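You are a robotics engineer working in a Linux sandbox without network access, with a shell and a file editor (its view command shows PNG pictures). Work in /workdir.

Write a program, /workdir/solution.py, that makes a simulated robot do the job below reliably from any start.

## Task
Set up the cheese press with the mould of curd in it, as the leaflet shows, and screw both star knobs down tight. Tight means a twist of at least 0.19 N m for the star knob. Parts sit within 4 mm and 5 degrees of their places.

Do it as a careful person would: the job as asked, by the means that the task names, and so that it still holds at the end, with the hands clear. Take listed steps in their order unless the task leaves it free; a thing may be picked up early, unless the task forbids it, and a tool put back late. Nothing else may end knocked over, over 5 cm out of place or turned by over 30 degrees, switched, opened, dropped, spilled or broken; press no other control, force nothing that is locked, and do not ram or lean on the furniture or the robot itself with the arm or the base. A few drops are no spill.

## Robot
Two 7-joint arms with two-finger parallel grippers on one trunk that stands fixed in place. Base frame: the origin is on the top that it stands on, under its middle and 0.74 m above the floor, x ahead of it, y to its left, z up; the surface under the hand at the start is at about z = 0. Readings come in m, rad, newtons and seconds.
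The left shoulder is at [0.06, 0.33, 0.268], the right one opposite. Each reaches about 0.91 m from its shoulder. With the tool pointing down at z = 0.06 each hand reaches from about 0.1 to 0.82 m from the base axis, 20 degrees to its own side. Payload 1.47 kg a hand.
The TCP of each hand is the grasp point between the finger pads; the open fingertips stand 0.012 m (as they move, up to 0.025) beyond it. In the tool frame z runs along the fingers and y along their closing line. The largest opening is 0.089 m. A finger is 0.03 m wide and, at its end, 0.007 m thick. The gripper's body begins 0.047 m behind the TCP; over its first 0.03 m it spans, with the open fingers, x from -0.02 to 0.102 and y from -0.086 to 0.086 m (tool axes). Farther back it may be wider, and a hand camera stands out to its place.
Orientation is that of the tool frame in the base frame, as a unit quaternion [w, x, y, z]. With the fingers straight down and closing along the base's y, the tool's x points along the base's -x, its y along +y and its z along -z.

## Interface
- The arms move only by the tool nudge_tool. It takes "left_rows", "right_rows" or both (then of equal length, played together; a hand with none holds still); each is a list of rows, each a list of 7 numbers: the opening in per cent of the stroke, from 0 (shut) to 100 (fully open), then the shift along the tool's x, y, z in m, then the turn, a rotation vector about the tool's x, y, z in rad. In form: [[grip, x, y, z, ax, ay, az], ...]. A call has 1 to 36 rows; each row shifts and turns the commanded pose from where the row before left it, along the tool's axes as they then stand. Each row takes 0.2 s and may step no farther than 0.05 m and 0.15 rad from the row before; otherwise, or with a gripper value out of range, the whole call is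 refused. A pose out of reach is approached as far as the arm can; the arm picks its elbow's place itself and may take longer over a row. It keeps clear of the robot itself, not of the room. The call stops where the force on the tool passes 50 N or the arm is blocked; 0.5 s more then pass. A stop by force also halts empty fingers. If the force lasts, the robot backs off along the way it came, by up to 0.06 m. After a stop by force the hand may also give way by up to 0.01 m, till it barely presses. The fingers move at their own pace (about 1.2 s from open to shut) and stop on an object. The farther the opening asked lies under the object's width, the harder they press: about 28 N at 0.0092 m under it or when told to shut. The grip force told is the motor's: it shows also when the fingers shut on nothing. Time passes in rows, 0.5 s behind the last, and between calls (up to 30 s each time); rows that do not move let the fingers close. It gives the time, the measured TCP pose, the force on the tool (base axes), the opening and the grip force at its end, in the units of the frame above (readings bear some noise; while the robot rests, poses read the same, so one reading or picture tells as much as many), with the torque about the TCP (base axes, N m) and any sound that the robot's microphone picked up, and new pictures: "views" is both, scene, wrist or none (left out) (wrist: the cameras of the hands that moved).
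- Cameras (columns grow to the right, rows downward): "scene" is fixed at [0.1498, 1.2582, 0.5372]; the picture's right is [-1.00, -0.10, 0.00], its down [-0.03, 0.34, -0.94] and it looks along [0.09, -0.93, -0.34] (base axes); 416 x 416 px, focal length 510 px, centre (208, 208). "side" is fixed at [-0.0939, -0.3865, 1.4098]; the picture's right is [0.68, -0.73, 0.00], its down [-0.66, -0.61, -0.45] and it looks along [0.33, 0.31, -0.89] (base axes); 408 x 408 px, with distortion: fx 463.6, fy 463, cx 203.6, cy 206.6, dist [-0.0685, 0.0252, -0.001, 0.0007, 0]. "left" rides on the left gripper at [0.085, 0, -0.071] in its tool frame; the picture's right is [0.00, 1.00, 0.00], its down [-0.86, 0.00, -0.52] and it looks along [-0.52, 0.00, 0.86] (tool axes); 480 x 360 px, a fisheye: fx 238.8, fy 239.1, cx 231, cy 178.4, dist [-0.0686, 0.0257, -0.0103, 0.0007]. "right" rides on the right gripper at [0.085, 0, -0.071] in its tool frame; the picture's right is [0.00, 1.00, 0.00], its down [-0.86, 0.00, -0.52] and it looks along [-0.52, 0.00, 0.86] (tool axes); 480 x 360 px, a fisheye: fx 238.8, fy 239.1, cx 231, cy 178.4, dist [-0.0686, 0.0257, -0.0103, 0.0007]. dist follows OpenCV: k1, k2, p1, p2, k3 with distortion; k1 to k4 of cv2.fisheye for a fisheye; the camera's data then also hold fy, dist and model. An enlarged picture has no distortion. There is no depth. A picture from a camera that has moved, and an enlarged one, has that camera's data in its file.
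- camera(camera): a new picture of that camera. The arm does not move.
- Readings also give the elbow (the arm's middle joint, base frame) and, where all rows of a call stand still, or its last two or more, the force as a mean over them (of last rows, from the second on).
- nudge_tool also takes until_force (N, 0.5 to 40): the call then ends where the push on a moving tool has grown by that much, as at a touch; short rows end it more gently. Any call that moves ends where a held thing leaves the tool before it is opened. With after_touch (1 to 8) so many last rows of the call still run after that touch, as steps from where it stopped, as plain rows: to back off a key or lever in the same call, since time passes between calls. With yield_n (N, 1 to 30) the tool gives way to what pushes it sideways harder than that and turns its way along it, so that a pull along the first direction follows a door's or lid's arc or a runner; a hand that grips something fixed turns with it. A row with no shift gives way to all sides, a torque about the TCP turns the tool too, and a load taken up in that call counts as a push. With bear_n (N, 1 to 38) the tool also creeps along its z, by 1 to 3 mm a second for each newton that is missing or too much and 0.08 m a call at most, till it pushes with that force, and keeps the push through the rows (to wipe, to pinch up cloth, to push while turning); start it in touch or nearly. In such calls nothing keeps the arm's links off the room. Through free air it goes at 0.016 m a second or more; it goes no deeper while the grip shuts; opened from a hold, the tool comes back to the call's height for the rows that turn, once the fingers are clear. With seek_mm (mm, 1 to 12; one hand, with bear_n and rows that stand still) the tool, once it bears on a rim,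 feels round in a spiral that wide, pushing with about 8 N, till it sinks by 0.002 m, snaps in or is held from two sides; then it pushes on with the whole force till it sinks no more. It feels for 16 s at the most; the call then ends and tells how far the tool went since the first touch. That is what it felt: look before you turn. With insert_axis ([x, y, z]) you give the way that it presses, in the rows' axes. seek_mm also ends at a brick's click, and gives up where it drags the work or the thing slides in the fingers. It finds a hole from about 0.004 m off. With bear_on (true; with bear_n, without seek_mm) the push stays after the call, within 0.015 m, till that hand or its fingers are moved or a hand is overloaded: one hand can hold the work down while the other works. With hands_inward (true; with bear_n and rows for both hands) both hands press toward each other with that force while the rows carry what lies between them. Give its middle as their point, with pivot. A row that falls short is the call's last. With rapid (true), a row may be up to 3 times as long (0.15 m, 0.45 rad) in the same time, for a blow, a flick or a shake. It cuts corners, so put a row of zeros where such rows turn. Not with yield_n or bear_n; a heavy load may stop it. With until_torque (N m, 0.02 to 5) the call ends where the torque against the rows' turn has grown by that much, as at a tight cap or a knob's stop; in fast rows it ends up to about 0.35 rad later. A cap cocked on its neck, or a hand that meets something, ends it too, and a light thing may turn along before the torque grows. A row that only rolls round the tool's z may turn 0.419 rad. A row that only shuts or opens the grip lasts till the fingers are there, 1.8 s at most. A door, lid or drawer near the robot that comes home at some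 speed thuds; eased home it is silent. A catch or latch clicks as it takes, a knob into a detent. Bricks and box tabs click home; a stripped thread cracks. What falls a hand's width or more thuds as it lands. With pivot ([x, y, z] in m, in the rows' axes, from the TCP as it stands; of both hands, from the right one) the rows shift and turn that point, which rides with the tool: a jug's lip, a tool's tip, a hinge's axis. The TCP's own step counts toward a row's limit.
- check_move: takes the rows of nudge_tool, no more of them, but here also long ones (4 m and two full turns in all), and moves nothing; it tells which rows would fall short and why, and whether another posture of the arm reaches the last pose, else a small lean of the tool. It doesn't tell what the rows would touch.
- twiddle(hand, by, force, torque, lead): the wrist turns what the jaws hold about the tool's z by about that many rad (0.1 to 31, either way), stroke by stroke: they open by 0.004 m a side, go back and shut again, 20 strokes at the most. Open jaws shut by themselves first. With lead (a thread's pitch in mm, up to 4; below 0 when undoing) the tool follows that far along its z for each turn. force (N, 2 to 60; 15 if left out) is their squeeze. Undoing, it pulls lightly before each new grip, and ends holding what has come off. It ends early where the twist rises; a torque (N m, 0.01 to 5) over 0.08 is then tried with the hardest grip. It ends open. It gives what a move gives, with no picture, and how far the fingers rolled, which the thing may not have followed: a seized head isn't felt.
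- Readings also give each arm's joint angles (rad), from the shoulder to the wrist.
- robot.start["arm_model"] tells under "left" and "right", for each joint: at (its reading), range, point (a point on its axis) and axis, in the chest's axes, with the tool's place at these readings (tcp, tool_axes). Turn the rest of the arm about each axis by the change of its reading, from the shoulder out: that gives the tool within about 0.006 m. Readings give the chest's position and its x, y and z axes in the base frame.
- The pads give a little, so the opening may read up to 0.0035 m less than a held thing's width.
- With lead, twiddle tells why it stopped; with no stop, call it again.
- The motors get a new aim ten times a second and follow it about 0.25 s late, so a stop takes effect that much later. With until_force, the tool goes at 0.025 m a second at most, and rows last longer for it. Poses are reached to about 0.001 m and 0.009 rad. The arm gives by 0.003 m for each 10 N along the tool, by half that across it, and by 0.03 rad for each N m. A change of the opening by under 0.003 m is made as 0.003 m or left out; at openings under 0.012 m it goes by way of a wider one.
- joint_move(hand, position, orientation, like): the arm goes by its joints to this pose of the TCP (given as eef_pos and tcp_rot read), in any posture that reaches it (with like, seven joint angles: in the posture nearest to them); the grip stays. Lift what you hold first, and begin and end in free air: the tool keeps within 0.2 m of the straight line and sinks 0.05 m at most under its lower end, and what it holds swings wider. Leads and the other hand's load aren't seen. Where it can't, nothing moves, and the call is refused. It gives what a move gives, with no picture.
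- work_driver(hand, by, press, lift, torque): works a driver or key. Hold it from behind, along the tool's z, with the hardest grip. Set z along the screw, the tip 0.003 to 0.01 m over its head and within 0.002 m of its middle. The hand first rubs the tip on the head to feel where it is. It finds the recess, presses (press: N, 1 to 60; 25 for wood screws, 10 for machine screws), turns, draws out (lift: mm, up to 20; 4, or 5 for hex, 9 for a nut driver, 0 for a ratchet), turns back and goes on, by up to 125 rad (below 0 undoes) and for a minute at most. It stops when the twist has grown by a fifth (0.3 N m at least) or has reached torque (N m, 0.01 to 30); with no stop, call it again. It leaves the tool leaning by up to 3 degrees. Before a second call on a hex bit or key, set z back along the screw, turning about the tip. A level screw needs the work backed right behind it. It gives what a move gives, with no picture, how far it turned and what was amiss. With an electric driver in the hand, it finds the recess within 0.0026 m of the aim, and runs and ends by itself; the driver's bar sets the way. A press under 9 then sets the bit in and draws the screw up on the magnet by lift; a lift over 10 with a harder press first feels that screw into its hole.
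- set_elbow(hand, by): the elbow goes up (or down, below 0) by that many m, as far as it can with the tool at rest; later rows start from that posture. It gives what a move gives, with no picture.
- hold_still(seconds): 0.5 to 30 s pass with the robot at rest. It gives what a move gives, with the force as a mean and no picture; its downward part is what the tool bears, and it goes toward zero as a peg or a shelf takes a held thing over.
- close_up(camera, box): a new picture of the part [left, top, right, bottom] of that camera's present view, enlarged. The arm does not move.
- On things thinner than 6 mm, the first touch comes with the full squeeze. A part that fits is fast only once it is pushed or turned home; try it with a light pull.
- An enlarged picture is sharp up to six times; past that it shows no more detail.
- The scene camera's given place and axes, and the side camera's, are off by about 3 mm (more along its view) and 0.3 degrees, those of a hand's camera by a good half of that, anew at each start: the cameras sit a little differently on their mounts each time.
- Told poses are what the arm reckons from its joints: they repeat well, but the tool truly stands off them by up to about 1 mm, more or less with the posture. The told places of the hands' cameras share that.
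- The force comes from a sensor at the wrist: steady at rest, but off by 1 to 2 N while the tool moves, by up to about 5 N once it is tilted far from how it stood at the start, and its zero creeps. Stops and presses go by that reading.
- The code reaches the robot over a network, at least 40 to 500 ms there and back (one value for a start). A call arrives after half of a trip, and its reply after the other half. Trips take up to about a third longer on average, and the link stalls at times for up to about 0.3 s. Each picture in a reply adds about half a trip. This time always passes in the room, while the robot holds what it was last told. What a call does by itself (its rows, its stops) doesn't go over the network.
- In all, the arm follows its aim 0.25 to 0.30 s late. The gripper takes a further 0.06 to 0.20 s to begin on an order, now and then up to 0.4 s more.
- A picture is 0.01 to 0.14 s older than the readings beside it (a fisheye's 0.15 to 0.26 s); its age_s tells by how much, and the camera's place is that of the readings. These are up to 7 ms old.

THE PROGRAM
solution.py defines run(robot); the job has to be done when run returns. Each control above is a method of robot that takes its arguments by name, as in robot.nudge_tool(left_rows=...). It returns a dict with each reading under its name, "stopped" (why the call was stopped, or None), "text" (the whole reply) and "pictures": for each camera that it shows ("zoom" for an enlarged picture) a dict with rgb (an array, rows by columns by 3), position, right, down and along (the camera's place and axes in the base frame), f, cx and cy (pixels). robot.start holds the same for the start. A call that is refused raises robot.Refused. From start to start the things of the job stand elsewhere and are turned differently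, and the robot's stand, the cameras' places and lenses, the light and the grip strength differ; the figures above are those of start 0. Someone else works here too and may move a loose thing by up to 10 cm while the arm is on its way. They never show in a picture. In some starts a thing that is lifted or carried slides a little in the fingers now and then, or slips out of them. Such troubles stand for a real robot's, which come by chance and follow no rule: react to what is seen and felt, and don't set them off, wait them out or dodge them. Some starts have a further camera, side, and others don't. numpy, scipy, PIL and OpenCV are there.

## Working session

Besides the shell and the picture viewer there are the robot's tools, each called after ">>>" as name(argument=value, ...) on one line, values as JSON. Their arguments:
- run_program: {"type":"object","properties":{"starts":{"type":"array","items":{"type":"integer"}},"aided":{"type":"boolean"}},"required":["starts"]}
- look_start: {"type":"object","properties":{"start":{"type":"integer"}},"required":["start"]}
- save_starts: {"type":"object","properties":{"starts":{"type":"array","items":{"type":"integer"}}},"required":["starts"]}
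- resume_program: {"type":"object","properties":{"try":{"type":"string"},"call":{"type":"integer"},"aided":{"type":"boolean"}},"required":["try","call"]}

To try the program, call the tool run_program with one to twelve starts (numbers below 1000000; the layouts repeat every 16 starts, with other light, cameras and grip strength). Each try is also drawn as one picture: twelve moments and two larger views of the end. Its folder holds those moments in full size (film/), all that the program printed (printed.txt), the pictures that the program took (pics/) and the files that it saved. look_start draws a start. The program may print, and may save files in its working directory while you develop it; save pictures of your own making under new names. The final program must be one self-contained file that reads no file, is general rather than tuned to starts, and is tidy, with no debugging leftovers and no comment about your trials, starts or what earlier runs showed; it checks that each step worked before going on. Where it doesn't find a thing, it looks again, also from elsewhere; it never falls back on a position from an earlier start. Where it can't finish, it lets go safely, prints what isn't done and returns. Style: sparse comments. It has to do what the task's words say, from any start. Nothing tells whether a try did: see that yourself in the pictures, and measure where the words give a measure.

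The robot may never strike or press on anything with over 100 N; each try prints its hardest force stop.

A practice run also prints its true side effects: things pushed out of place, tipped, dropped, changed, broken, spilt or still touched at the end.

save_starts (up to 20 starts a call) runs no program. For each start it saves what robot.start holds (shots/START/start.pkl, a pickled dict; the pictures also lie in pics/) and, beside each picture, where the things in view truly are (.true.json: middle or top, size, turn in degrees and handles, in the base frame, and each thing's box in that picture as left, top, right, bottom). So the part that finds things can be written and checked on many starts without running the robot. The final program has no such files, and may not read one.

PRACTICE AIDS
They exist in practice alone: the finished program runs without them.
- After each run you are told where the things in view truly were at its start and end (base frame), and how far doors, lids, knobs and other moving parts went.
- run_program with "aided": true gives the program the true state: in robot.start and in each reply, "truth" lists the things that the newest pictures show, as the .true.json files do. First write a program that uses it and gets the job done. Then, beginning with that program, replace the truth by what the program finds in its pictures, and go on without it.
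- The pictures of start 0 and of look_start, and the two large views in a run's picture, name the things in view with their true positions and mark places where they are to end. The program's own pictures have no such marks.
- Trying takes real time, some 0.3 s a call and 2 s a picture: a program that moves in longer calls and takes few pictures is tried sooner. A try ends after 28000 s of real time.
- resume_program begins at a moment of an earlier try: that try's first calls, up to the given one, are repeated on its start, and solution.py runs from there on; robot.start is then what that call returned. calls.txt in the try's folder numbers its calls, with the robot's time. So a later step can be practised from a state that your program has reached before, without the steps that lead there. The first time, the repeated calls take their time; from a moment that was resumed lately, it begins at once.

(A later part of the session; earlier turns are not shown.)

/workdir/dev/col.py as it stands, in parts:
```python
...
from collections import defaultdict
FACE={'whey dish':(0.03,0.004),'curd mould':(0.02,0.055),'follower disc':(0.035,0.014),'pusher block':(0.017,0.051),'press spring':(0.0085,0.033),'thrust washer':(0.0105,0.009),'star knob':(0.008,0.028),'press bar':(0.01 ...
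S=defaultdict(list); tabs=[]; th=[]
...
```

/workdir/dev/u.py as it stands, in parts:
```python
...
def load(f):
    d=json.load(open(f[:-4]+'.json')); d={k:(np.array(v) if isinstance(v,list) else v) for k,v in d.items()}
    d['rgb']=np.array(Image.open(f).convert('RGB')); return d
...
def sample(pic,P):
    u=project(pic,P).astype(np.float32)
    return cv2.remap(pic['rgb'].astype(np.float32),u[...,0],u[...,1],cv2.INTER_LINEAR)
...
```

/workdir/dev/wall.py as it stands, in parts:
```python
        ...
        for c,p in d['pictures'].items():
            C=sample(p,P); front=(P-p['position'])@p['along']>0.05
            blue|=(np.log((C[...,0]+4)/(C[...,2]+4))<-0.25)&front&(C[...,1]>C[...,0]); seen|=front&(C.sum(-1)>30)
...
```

View /workdir/m.png

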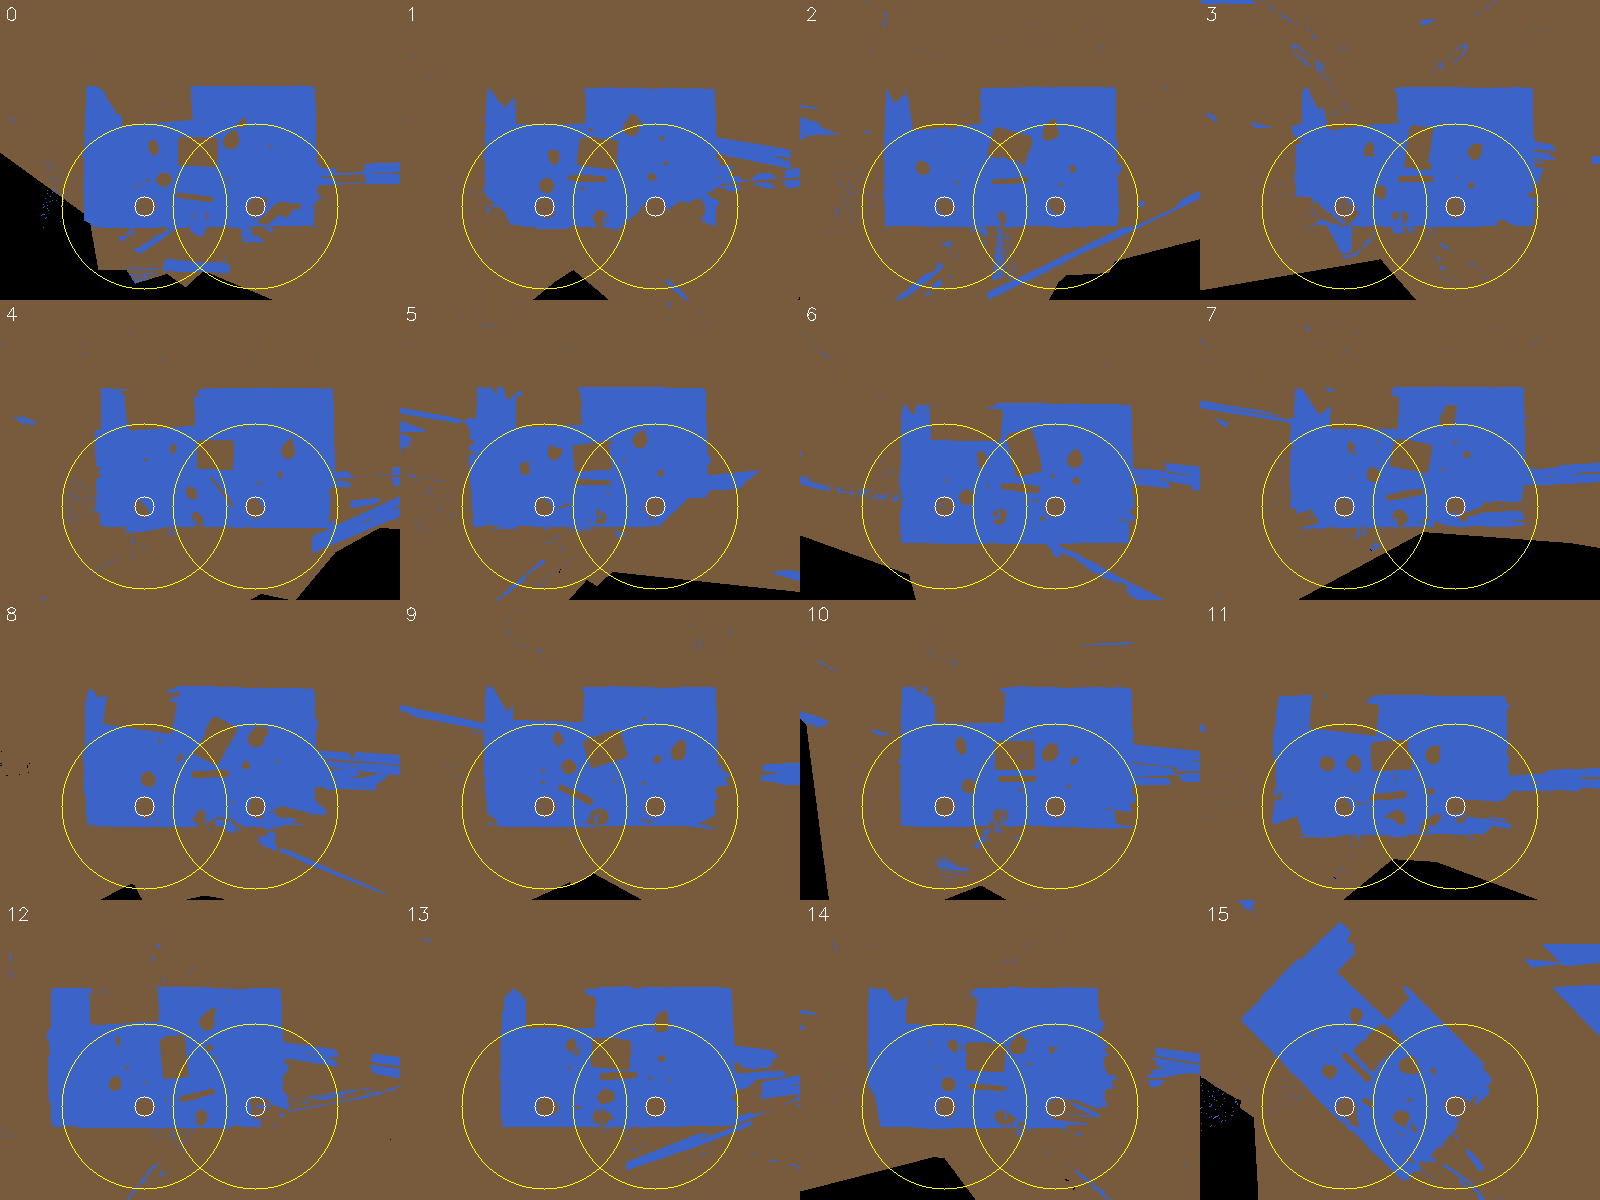

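View /workdir/m2.png

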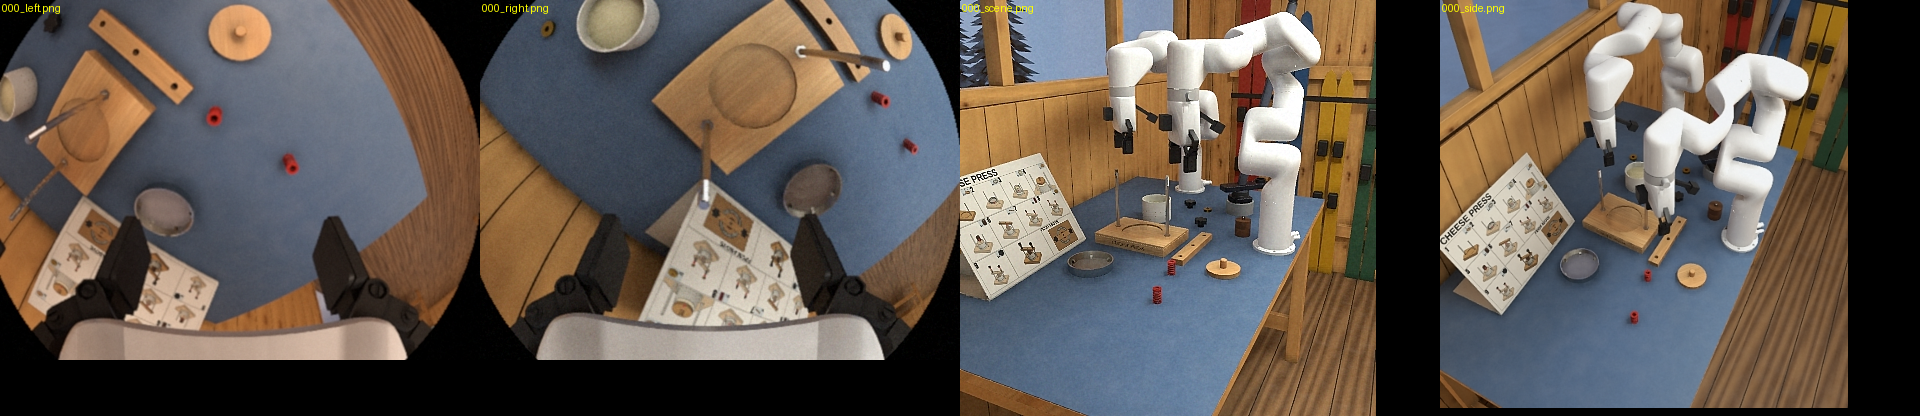

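```bash
cd /workdir; cat > dev/knob.py <<'E'
exec(open('/workdir/dev/u.py').read())
p=load('/workdir/runs/004_start0/pics/024_zoom.png')
x,y=np.meshgrid(np.arange(-0.03,0.03,0.000125),np.arange(-0.03,0.03,0.000125))
im=sample(p,np.stack([0.31+x,-0.3386+y,0*x+0.0275],-1)); im=np.clip(im*1.8,0,255).astype(np.uint8)
a=np.linspace(0,2*np.pi,200); ph=np.radians(1.5)
for f,col in ((lambda a:0.0183+0.0032*np.cos(6*(a-ph)),(255,255,0)),):
    for t in a: cv2.circle(im,(int(240+f(t)*np.cos(t)/0.000125),int(240+f(t)*np.sin(t)/0.000125)),1,col,-1)
p=load('/workdir/runs/004_start0/pics/049_zoom.png')
x,y=x*2.3,y*2.3
im2=sample(p,np.stack([0.41+x,0.2965+y,0*x+0.018],-1)).astype(np.uint8)
Image.fromarray(np.hstack([im,im2])).save('m.png')
E
python3 dev/knob.py
```

```text
(no output)
```

View /workdir/m.png

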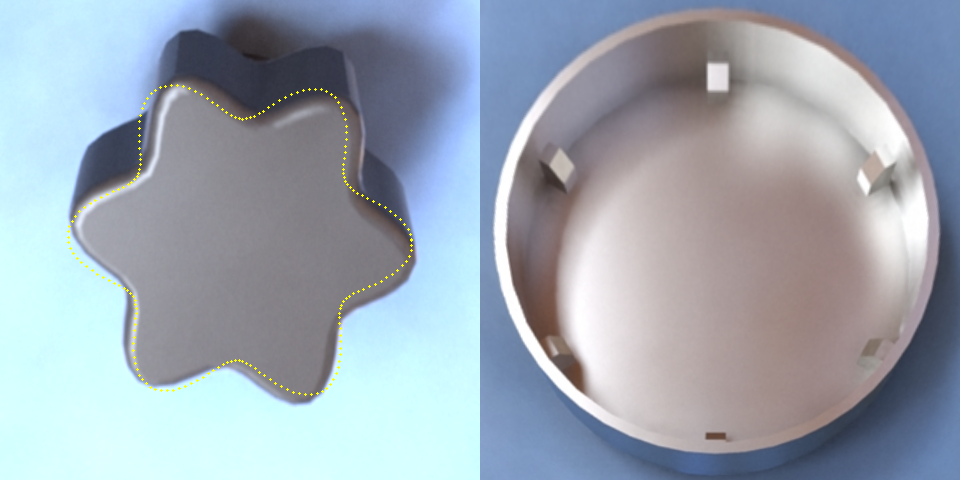

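```bash
cd /workdir; cat > dev/a_vision.py <<'E'
"""Set up the cheese press as its leaflet shows and screw both star knobs tight.

Poses are 4x4 matrices in the base frame; a part's pose is that of the middle of its foot.
"""
from dataclasses import dataclass
from functools import cached_property

import cv2
import numpy as np
from scipy.optimize import least_squares
from scipy.spatial.transform import Rotation

UP = np.array([0.0, 0.0, 1.0])
SIDE = {"left": 1, "right": -1}


class Trouble(Exception):
    """A step went wrong and may be tried again."""


# ---------------------------------------------------------------- geometry

def wrap(angle, period=2 * np.pi):
    return (angle + period / 2) % period - period / 2


def turn(vector):
    return Rotation.from_rotvec(vector).as_matrix()


def rotvec(matrix):
    return Rotation.from_matrix(matrix).as_rotvec()


def pose(position=(0, 0, 0), axes=np.eye(3)):
    result = np.eye(4)
    result[:3, :3], result[:3, 3] = axes, position
    return result


def standing(xy, z=0.0, yaw=0.0):
    return pose((xy[0], xy[1], z), turn(UP * yaw))


def hanging(position, yaw, lean=0.0):
    """Tool pointing down with its camera toward yaw; a positive lean raises the camera."""
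    return pose(position, turn(UP * yaw) @ np.diag([1, -1, -1]) @ turn((0, lean, 0)))


def raised(frame, by):
    return pose(UP * by) @ frame


def at_height(frame, z):
    return raised(frame, z - frame[2, 3])


def carry(frame, points):
    return np.asarray(points) @ frame[:3, :3].T + frame[:3, 3]


def bearing(vector):
    return np.arctan2(vector[1], vector[0])


def heading(angle):
    return np.array([np.cos(angle), np.sin(angle)])


def part_yaw(frame):
    return bearing(frame[:, 0])


def tool_yaw(frame):
    return bearing(frame[:, 1]) + np.pi / 2


def tilt(frame):
    return np.arccos(min(1.0, abs(frame[2, 2])))


def apart(a, b):
    return np.linalg.norm(a[:2, 3] - b[:2, 3])


def box_distance(x, y, half, radius):
    """Signed distance to a rectangle with these half sides, grown by radius."""
    dx, dy = np.abs(x) - half[0], np.abs(y) - half[1]
    return np.hypot(np.maximum(dx, 0), np.maximum(dy, 0)) + np.minimum(np.maximum(dx, dy), 0) - radius


# ---------------------------------------------------------------- the parts

def ring(radius, z, count=48, x=0.0, lobes=0.0):
    """Edge points, each followed by its tangent."""
    a = np.linspace(0, 2 * np.pi, count, endpoint=False)
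    r, dr = radius + lobes * np.cos(6 * a), -6 * lobes * np.sin(6 * a)
    c, s = np.cos(a), np.sin(a)
    tangent = np.c_[dr * c - r * s, dr * s + r * c, 0 * a]
    return np.c_[x + r * c, r * s, z + 0 * a, tangent / np.hypot(r, dr)[:, None]]


def rectangle(half_x, half_y, z, spacing):
    edges = []
    for sign in (1, -1):
        for x in np.arange(spacing / 2 - half_x, half_x, spacing):
            edges.append((x, sign * half_y, z, -sign, 0, 0))
        for y in np.arange(spacing / 2 - half_y, half_y, spacing):
            edges.append((sign * half_x, y, z, 0, sign, 0))
    return np.array(edges)


@dataclass(eq=False)
class Kind:
    name: str
    height: float
    radius: float
    edges: np.ndarray
    paint: str = ""
    face: float = 0.0          # height of the face that shows the paint
    half: tuple = (0.0, 0.0)   # half sides, for the rectangular parts
    period: float = 0.0        # turn after which it looks the same; 0 if round
    skirt: np.ndarray = None   # lower edges, seen only on the near side
    shaft: tuple = None        # heights between which its flanks are seen
    width: float = 0.0         # between the pads
    tips: float = 0.0          # height of the fingertips in the grasp
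    offset: tuple = (0.0, 0.0)  # of the grasp from the part's axis, in tool x and y

    def outline(self, eye):
        """The edges that are seen from eye, in the part's own frame."""
        edges = [self.edges]
        if self.skirt is not None:
            outward = np.cross(self.skirt[:, 3:], UP)
            sight = eye - self.skirt[:, :3]
            near = (outward * sight).sum(1) > 0.3 * np.linalg.norm(sight[:, :2], axis=1)
            edges.append(self.skirt[near & (self.skirt[:, :2] @ eye[:2] > 0)])
        if self.shaft:
            spread = np.arccos(min(1.0, self.radius / np.linalg.norm(eye[:2])))
            for a in (bearing(eye) - spread, bearing(eye) + spread):
                edges.append([(*self.radius * heading(a), z, *UP) for z in np.linspace(*self.shaft, 10)])
        return np.vstack(edges)


POST_X, POST_TOP = 0.088, 0.222
POST = Kind("post", POST_TOP, 0.005, np.r_[ring(0.0042, POST_TOP, 32), ring(0.005, 0.2212, 32)],
            shaft=(0.212, 0.220))
BASE = Kind("press base", 0.03, 0.0, np.r_[rectangle(0.12, 0.082, 0.03, 0.008), ring(0.0635, 0.03)],
            "wood", 0.03, half=(0.12, 0.082), period=np.pi)
DISH = Kind("whey dish", 0.024, 0.062, np.r_[ring(0.062, 0.024, 64), ring(0.059, 0.024, 64)],
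            "steel", 0.016, width=0.005, tips=0.011, offset=(0.0, 0.0595))
MOULD = Kind("curd mould", 0.074, 0.05, np.r_[ring(0.05, 0.074, 64), ring(0.047, 0.074, 64)],
             "cream", 0.066, width=0.005, tips=0.059, offset=(0.0, 0.0473))
FOLLOWER = Kind("follower disc", 0.038, 0.046, np.r_[ring(0.046, 0.014, 72), ring(0.007, 0.038, 24)],
                "wood", 0.014, width=0.018, tips=0.017)
PUSHER = Kind("pusher block", 0.063, 0.025, np.r_[ring(0.025, 0.051, 64), ring(0.0035, 0.063, 16)],
              "brown", 0.051, width=0.05, tips=0.024)
BAR = Kind("press bar", 0.018, 0.0,
           np.vstack([rectangle(0.112, 0.018, 0.018, 0.006)]
                     + [ring(0.0058, 0.018, 24, x) for x in (-POST_X, 0, POST_X)]),
           "wood", 0.018, half=(0.112, 0.018), period=np.pi, width=0.036, tips=0.003, offset=(0.033, 0.0))
SPRING = Kind("press spring", 0.036, 0.011, np.r_[ring(0.011, 0.036), ring(0.006, 0.036, 32)],
              "red", 0.03, width=0.022, tips=0.014)
WASHER = Kind("thrust washer", 0.009, 0.015, np.r_[ring(0.015, 0.009), ring(0.0055, 0.009, 32)],
              "brass", 0.008, width=0.03, tips=0.002)
KNOB = Kind("star knob", 0.028, 0.02, ring(0.0185, 0.027, 96, lobes=0.0032), "black", 0.025,
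            period=np.pi / 3, skirt=ring(0.0185, 0.015, 96, lobes=0.0032), width=0.038, tips=0.012)
STOCK = {BASE: 1, BAR: 1, MOULD: 1, DISH: 1, FOLLOWER: 1, PUSHER: 1, SPRING: 2, WASHER: 2, KNOB: 2}

# Ranges of log red/blue, log red/green and log brightness, each relative to the table top.
PAINTS = {
    "table": [((-9, 0.25), (-9, 0.14), (-9, 0.7))],
    "wood": [((0.78, 1.4), (0.3, 0.56), (-0.05, 9))],
    "steel": [((0.28, 0.78), (0.12, 0.42), (-0.5, 9))],
    "cream": [((0.45, 0.9), (0.1, 0.36), (0.15, 9))],
    "brown": [((0.75, 1.5), (0.43, 0.78), (-1.0, 0.15))],
    "red": [((0.75, 9), (0.68, 9), (-9, 9))],
    "brass": [((0.8, 9), (0.15, 0.75), (-9, 9)), ((0.35, 9), (0.1, 0.75), (0.55, 9))],
    "black": [((0.25, 0.8), (0.1, 0.42), (-9, -0.3))],
}


# ---------------------------------------------------------------- vision

def remap(image, pixels):
    flat = pixels.reshape(-1, 2).astype(np.float32)
    grid = np.pad(flat, ((0, -len(flat) % 1024), (0, 0))).reshape(-1, 1024, 2)
    values = cv2.remap(image, grid, None, cv2.INTER_LINEAR)
    return values.reshape(grid.shape[0] * 1024, -1)[:len(flat)].reshape(*pixels.shape[:-1], -1)


class View:
    """A picture of a hand's camera; mount corrects the camera's told place."""

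    def __init__(self, picture, mount):
        self.picture = picture
        self.rgb = np.asarray(picture["rgb"], np.float32)
        axes = np.array([picture["right"], picture["down"], picture["along"]]).T
        self.told = pose(picture["position"], Rotation.from_matrix(axes).as_matrix())
        self.frame = self.told @ mount
        self.eye = self.frame[:3, 3]

    def local(self, points):
        return (points - self.eye) @ self.frame[:3, :3]

    def pixels(self, points):
        pic, p = self.picture, self.local(points)
        if pic.get("model") == "fisheye":
            r = np.hypot(p[..., 0], p[..., 1]) + 1e-9
            a = np.arctan2(r, p[..., 2])
            scale = a * np.polyval([*pic["dist"][::-1], 1], a * a) / r
        else:
            scale = 1 / np.maximum(p[..., 2], 1e-6)
        return p[..., :2] * scale[..., None] * (pic["f"], pic.get("fy", pic["f"])) + (pic["cx"], pic["cy"])

    def inside(self, pixels, margin=2):
        return ((pixels > margin) & (pixels < np.array(self.rgb.shape[1::-1]) - 1 - margin)).all(-1)

    def shows(self, points):
        """Whether points are in the picture and not behind the open gripper."""
        x, y, z = np.moveaxis(self.local(points), -1, 0)
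        free = (y < 0.13 * z) | ((y < 0.55 * z) & (np.abs(x) < 0.3 * z))
        return free & (np.hypot(x, y) < 1.4 * z) & self.inside(self.pixels(points))

    @cached_property
    def colours(self):
        logs = np.log(cv2.GaussianBlur(self.rgb, (0, 0), 0.7) + 4)
        return np.dstack([logs[..., 0] - logs[..., 2], logs[..., 0] - logs[..., 1],
                          np.log(np.exp(logs).mean(2))])

    @cached_property
    def table_colour(self):
        x, y = np.meshgrid(np.arange(0.0, 0.7, 0.005), np.arange(-0.6, 0.7, 0.005))
        points = np.dstack([x, y, 0 * x])
        seen = remap(self.colours, self.pixels(points[self.shows(points)]))
        bluest = np.percentile(seen[:, 0], 15)
        return np.median(seen[seen[:, 0] < bluest + 0.1], axis=0)

    def painted(self, points, paint):
        colours = remap(self.colours, self.pixels(points)) - self.table_colour
        return np.max([np.clip(0.5 + np.minimum(colours - box[:, 0], box[:, 1] - colours) / 0.1, 0, 1).min(-1)
                       for box in np.array(PAINTS[paint])], axis=0)

    @cached_property
    def slopes(self):
        smooth = cv2.GaussianBlur(self.rgb, (0, 0), 1.0)
        return [cv2.Sobel(smooth, cv2.CV_32F, *order, scale=1 / 8) for order in ((1, 0), (0, 1))]

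    @cached_property
    def grain(self):
        gx, gy = self.slopes
        return np.sqrt(4 * np.median((gx * gx + gy * gy).sum(2)) + 2.0)

    @cached_property
    def edge_field(self):
        """Edge direction as a doubled angle; unit length on clear edges."""
        gx, gy = self.slopes
        xx, yy, xy = (gx * gx).sum(2), (gy * gy).sum(2), (gx * gy).sum(2)
        return np.dstack([xx - yy, 2 * xy]) / (xx + yy + np.float32(self.grain ** 2))[..., None]

    def normals(self, points, tangents):
        along = self.pixels(points + 1e-4 * tangents) - self.pixels(points)
        return along[:, ::-1] * (1, -1) / (np.linalg.norm(along, axis=1, keepdims=True) + 1e-12)

    def edge_offsets(self, pixels, normals, window):
        """Distance along each normal to the best edge within window, and that edge's weight."""
        steps = np.arange(-window, window + 0.1, 0.5)
        line = pixels[:, None] + steps[:, None] * normals[:, None]
        gx, gy = (remap(slope, line) for slope in self.slopes)
        strength = np.linalg.norm(gx * normals[:, None, :1] + gy * normals[:, None, 1:], axis=2)
        before, here, after = strength[:, :-2], strength[:, 1:-1], strength[:, 2:]
        merit = here * (here >= before) * (here > after) * np.exp(-(steps[1:-1] / window) ** 2)
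        best = np.arange(len(pixels)), merit.argmax(1)
        bend = np.minimum(before[best] - 2 * here[best] + after[best], -1e-6)
        offsets = steps[1:-1][best[1]] + np.clip(0.25 * (before[best] - after[best]) / bend, -0.5, 0.5)
        weights = merit[best] ** 2 / (merit[best] ** 2 + 4 * self.grain ** 2)
        return offsets, weights * self.inside(pixels, window)


def match(view, kind, guess, spans, axes=np.eye(3)):
    """Fit a part's edges to a picture. spans: how far guess may be off along and about axes.

    Returns the pose and the share of the edges that the picture bears out.
    """
    spans = np.array(spans, float)
    outline = kind.outline(carry(np.linalg.inv(guess), view.eye))
    pivot = carry(guess, UP * kind.height)
    arms, tangents = carry(guess, outline[:, :3]) - pivot, outline[:, 3:] @ guess[:3, :3].T

    def moved(x):
        return (pivot + x[..., :3] @ axes.T)[..., None, :] + arms @ np.swapaxes(turn(x[..., 3:] @ axes.T), -1, -2)

    def support(field, x, normals):
        doubled = np.c_[normals[:, 0] ** 2 - normals[:, 1] ** 2, 2 * normals[:, 0] * normals[:, 1]]
        return (remap(field, view.pixels(moved(x))) * doubled).sum(-1)

    def normals_at(x):
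        return view.normals(moved(x), tangents @ turn(axes @ x[3:]).T)

    lever = np.r_[1, 1, 1, [np.linalg.norm(arms, axis=1).max()] * 3]
    per_metre = view.picture["f"] / view.local(pivot)[2]
    cell = max(0.0004, 1.5 / per_metre)
    while np.prod(2 * np.round(spans * lever / cell) + 1) > 12000:
        cell *= 1.1
    ticks = [np.arange(-n, n + 1) * cell / arm for n, arm in zip(np.round(spans * lever / cell), lever)]
    field = cv2.GaussianBlur(view.edge_field, (0, 0), max(0.7, 0.4 * cell * per_metre))
    best, x = -np.inf, None
    for spin in ticks[5]:
        grid = np.stack(np.meshgrid(*ticks[:5], [spin]), -1).reshape(-1, 6)
        scores = support(field, grid, normals_at(np.r_[np.zeros(5), spin])).mean(1)
        if scores.max() > best:
            best, x = scores.max(), grid[scores.argmax()]

    free = np.flatnonzero(spans)
    for window in np.round(np.geomspace(max(4.0, 1.3 * cell * per_metre), 3.0, 6)):
        pixels, normals = view.pixels(moved(x)), normals_at(x)
        offsets, weights = view.edge_offsets(pixels, normals, window)
        shifted = view.pixels(moved(x + 1e-6 * np.eye(6)[free]))
        jacobian = ((shifted - pixels) * normals).sum(-1).T / 1e-6
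        prior, step = np.diag(9 / spans[free] ** 2), np.zeros(len(free))
        for _ in range(5):
            w = weights / (1 + ((offsets - jacobian @ step) / (window / 4)) ** 2)
            step = np.linalg.solve((jacobian.T * w) @ jacobian + prior, (jacobian.T * w) @ offsets - prior @ x[free])
        x[free] += step

    shown = view.inside(view.pixels(moved(x)))
    borne = support(view.edge_field, x, normals_at(x)) > 0.5
    found = pose(pivot + axes @ x[:3], turn(axes @ x[3:])) @ pose(-pivot) @ guess
    return found, (borne & shown).sum() / max(shown.sum(), 0.6 * len(shown))


def lug_bearing(view, dish):
    """Direction of one of the dish's six lugs: theirs are the only radial edges in it."""
    a, r = np.meshgrid(np.radians(np.arange(0, 360, 0.5)), np.linspace(0.05, 0.056, 7))
    band = remap(view.rgb, view.pixels(carry(dish, np.dstack([r * np.cos(a), r * np.sin(a), 0 * a + 0.011]))))
    change = np.linalg.norm(np.roll(band, 2, 1) - np.roll(band, -2, 1), axis=2)
    change = change ** 2 / (change ** 2 + (4 * np.median(change) + 2) ** 2)
    return part_yaw(dish) + np.angle((change * np.exp(6j * a)).sum()) / 6


class Ground:
    """A grid over the table, on which the views are laid together."""

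    def __init__(self, low, high, cell):
        self.low, self.cell = np.array(low), cell
        self.x, self.y = np.meshgrid(*(np.arange(a, b, cell) for a, b in zip(low, high)))

    def cells(self, xy):
        return (xy - self.low) / self.cell

    def share(self, views, z, paints):
        """For each paint the share of the views that show it at a cell; last, the views' weight."""
        points = np.dstack([self.x, self.y, 0 * self.x + z])
        sums = np.zeros((len(paints) + 1, *self.x.shape), np.float32)
        for view in views:
            shown = view.shows(points)
            if shown.any():
                weight = (0.4 / np.linalg.norm(points[shown] - view.eye, axis=1)) ** 6
                sums[:, shown] += weight * np.array([view.painted(points[shown], p) for p in paints] + [weight * 0 + 1])
        return [*(sums[:-1] / (sums[-1] + 1e-6)), sums[-1]]

    def candidates(self, views, kind, count=5):
        """Likely poses of a part, by its paint within its outline and the table round it."""
        paint, table, _ = self.share(views, kind.face, (kind.paint, "table"))
        n = int((np.hypot(*kind.half) + kind.radius + 0.015) / self.cell)
        x, y = np.mgrid[-n:n + 1, -n:n + 1][::-1] * self.cell
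        best, yaws = np.zeros_like(paint), np.zeros_like(paint)
        for yaw in np.radians(np.arange(0, 180, 3)) if any(kind.half) else [0.0]:
            c, s = heading(yaw)
            distance = box_distance(c * x + s * y, c * y - s * x, kind.half, kind.radius)
            body = (distance < -0.002).astype(np.float32)
            margin = ((distance > 0.004) & (distance < 0.013)).astype(np.float32)
            score = (cv2.filter2D(paint, -1, body / body.sum())
                     * cv2.filter2D(0.3 * (1 - paint) + 0.7 * table, -1, margin / margin.sum()))
            yaws[score > best] = yaw
            best = np.maximum(best, score)
        found = []
        while len(found) < count and best.max() > 0.2:
            at = np.unravel_index(best.argmax(), best.shape)
            found.append((best[at], standing((self.x[at], self.y[at]), 0, yaws[at])))
            best[np.hypot(self.x - self.x[at], self.y - self.y[at]) < 1.5 * kind.radius + kind.half[0]] = 0
        return found
E
cat > dev/t_det.py <<'E'
import sys, glob, json, time
exec(open('/workdir/dev/a_vision.py').read())
from PIL import Image
def load(f):
    d=json.load(open(f[:-4]+'.json')); d={k:(np.array(v) if isinstance(v,list) else v) for k,v in d.items()}
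    d['rgb']=np.array(Image.open(f).convert('RGB')); return d
def truth(s):
    T={}
    for f in glob.glob(f'/workdir/shots/{s%16}/pics/*.true.json'):
        for t in json.load(open(f))['things']: T[(t['name'],tuple(t['centre']))]=t
    return list(T.values())
if __name__=='__main__':
  for s in (2,6,12):
    V=[View(load(f),np.eye(4)) for f in sorted(glob.glob(f'runs/007_start{s}/pics/*t.png'))]
    G=Ground((-0.1,-0.7),(0.8,0.75),0.002); t0=time.time()
    for k in STOCK:
        T=[t for t in truth(s) if t['name']==k.name]
        print(s,k.name,[(round(float(sc),2),int(1000*min(np.linalg.norm(p[:2,3]-t['centre'][:2]) for t in T))) for sc,p in G.candidates(V,k)])
    print(time.time()-t0)
E
python3 dev/t_det.py
```

```text
2 press base [(0.62, 1), (0.31, 120), (0.31, 814), (0.29, 120), (0.27, 128)]
2 press bar [(0.7, 3), (0.41, 215), (0.4, 135), (0.37, 252), (0.36, 111)]
2 curd mould [(0.49, 2), (0.29, 568), (0.29, 779), (0.22, 703), (0.21, 462)]
2 whey dish [(0.9, 2), (0.66, 268), (0.65, 614), (0.63, 563), (0.39, 353)]
2 follower disc [(0.87, 4), (0.38, 590), (0.38, 431), (0.37, 587), (0.34, 454)]
2 pusher block [(0.39, 2), (0.32, 473), (0.31, 672), (0.3, 507), (0.3, 356)]
2 press spring [(0.86, 1), (0.63, 2), (0.29, 16), (0.2, 19)]
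2 thrust washer [(0.93, 1), (0.82, 2), (0.47, 157), (0.45, 320), (0.44, 877)]
2 star knob [(0.76, 1), (0.42, 73), (0.42, 86), (0.35, 225), (0.3, 57)]
10.114618301391602
6 press base [(0.74, 1), (0.39, 418), (0.38, 445), (0.38, 120), (0.32, 119)]
6 press bar [(0.74, 5), (0.46, 128), (0.44, 179), (0.42, 262), (0.37, 109)]
6 curd mould [(0.58, 2), (0.29, 871), (0.25, 854), (0.24, 410)]
6 whey dish [(0.92, 2), (0.7, 339), (0.69, 573), (0.67, 521), (0.48, 895)]
6 follower disc [(0.82, 2), (0.43, 455), (0.39, 355), (0.38, 385), (0.38, 523)]
6 pusher block [(0.29, 965), (0.26, 1131), (0.25, 641), (0.24, 670), (0.24, 1063)]
6 press spring [(0.69, 1), (0.68, 3), (0.35, 18), (0.22, 15)]
6 thrust washer [(0.9, 2), (0.85, 7), (0.47, 90), (0.46, 129), (0.43, 308)]
6 star knob [(0.55, 5), (0.42, 126), (0.38, 150), (0.34, 397), (0.24, 255)]
10.453579664230347
12 press base [(0.77, 1), (0.34, 119), (0.33, 133), (0.25, 118), (0.25, 119)]
12 press bar [(0.7, 1), (0.48, 181), (0.45, 224), (0.43, 309), (0.4, 355)]
12 curd mould [(0.56, 1), (0.24, 665), (0.21, 458), (0.21, 553)]
12 whey dish [(0.9, 1), (0.67, 402), (0.66, 885), (0.62, 523), (0.42, 576)]
12 follower disc [(0.82, 2), (0.43, 411), (0.41, 309), (0.39, 462), (0.38, 374)]
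12 pusher block [(0.6, 3), (0.34, 317), (0.31, 318), (0.3, 357), (0.29, 520)]
12 press spring [(0.75, 0), (0.65, 1), (0.29, 15), (0.22, 16)]
12 thrust washer [(0.94, 1), (0.91, 1), (0.45, 188), (0.44, 84), (0.41, 223)]
12 star knob [(0.9, 1), (0.88, 1), (0.48, 447), (0.42, 418), (0.36, 221)]
9.893837690353394
```

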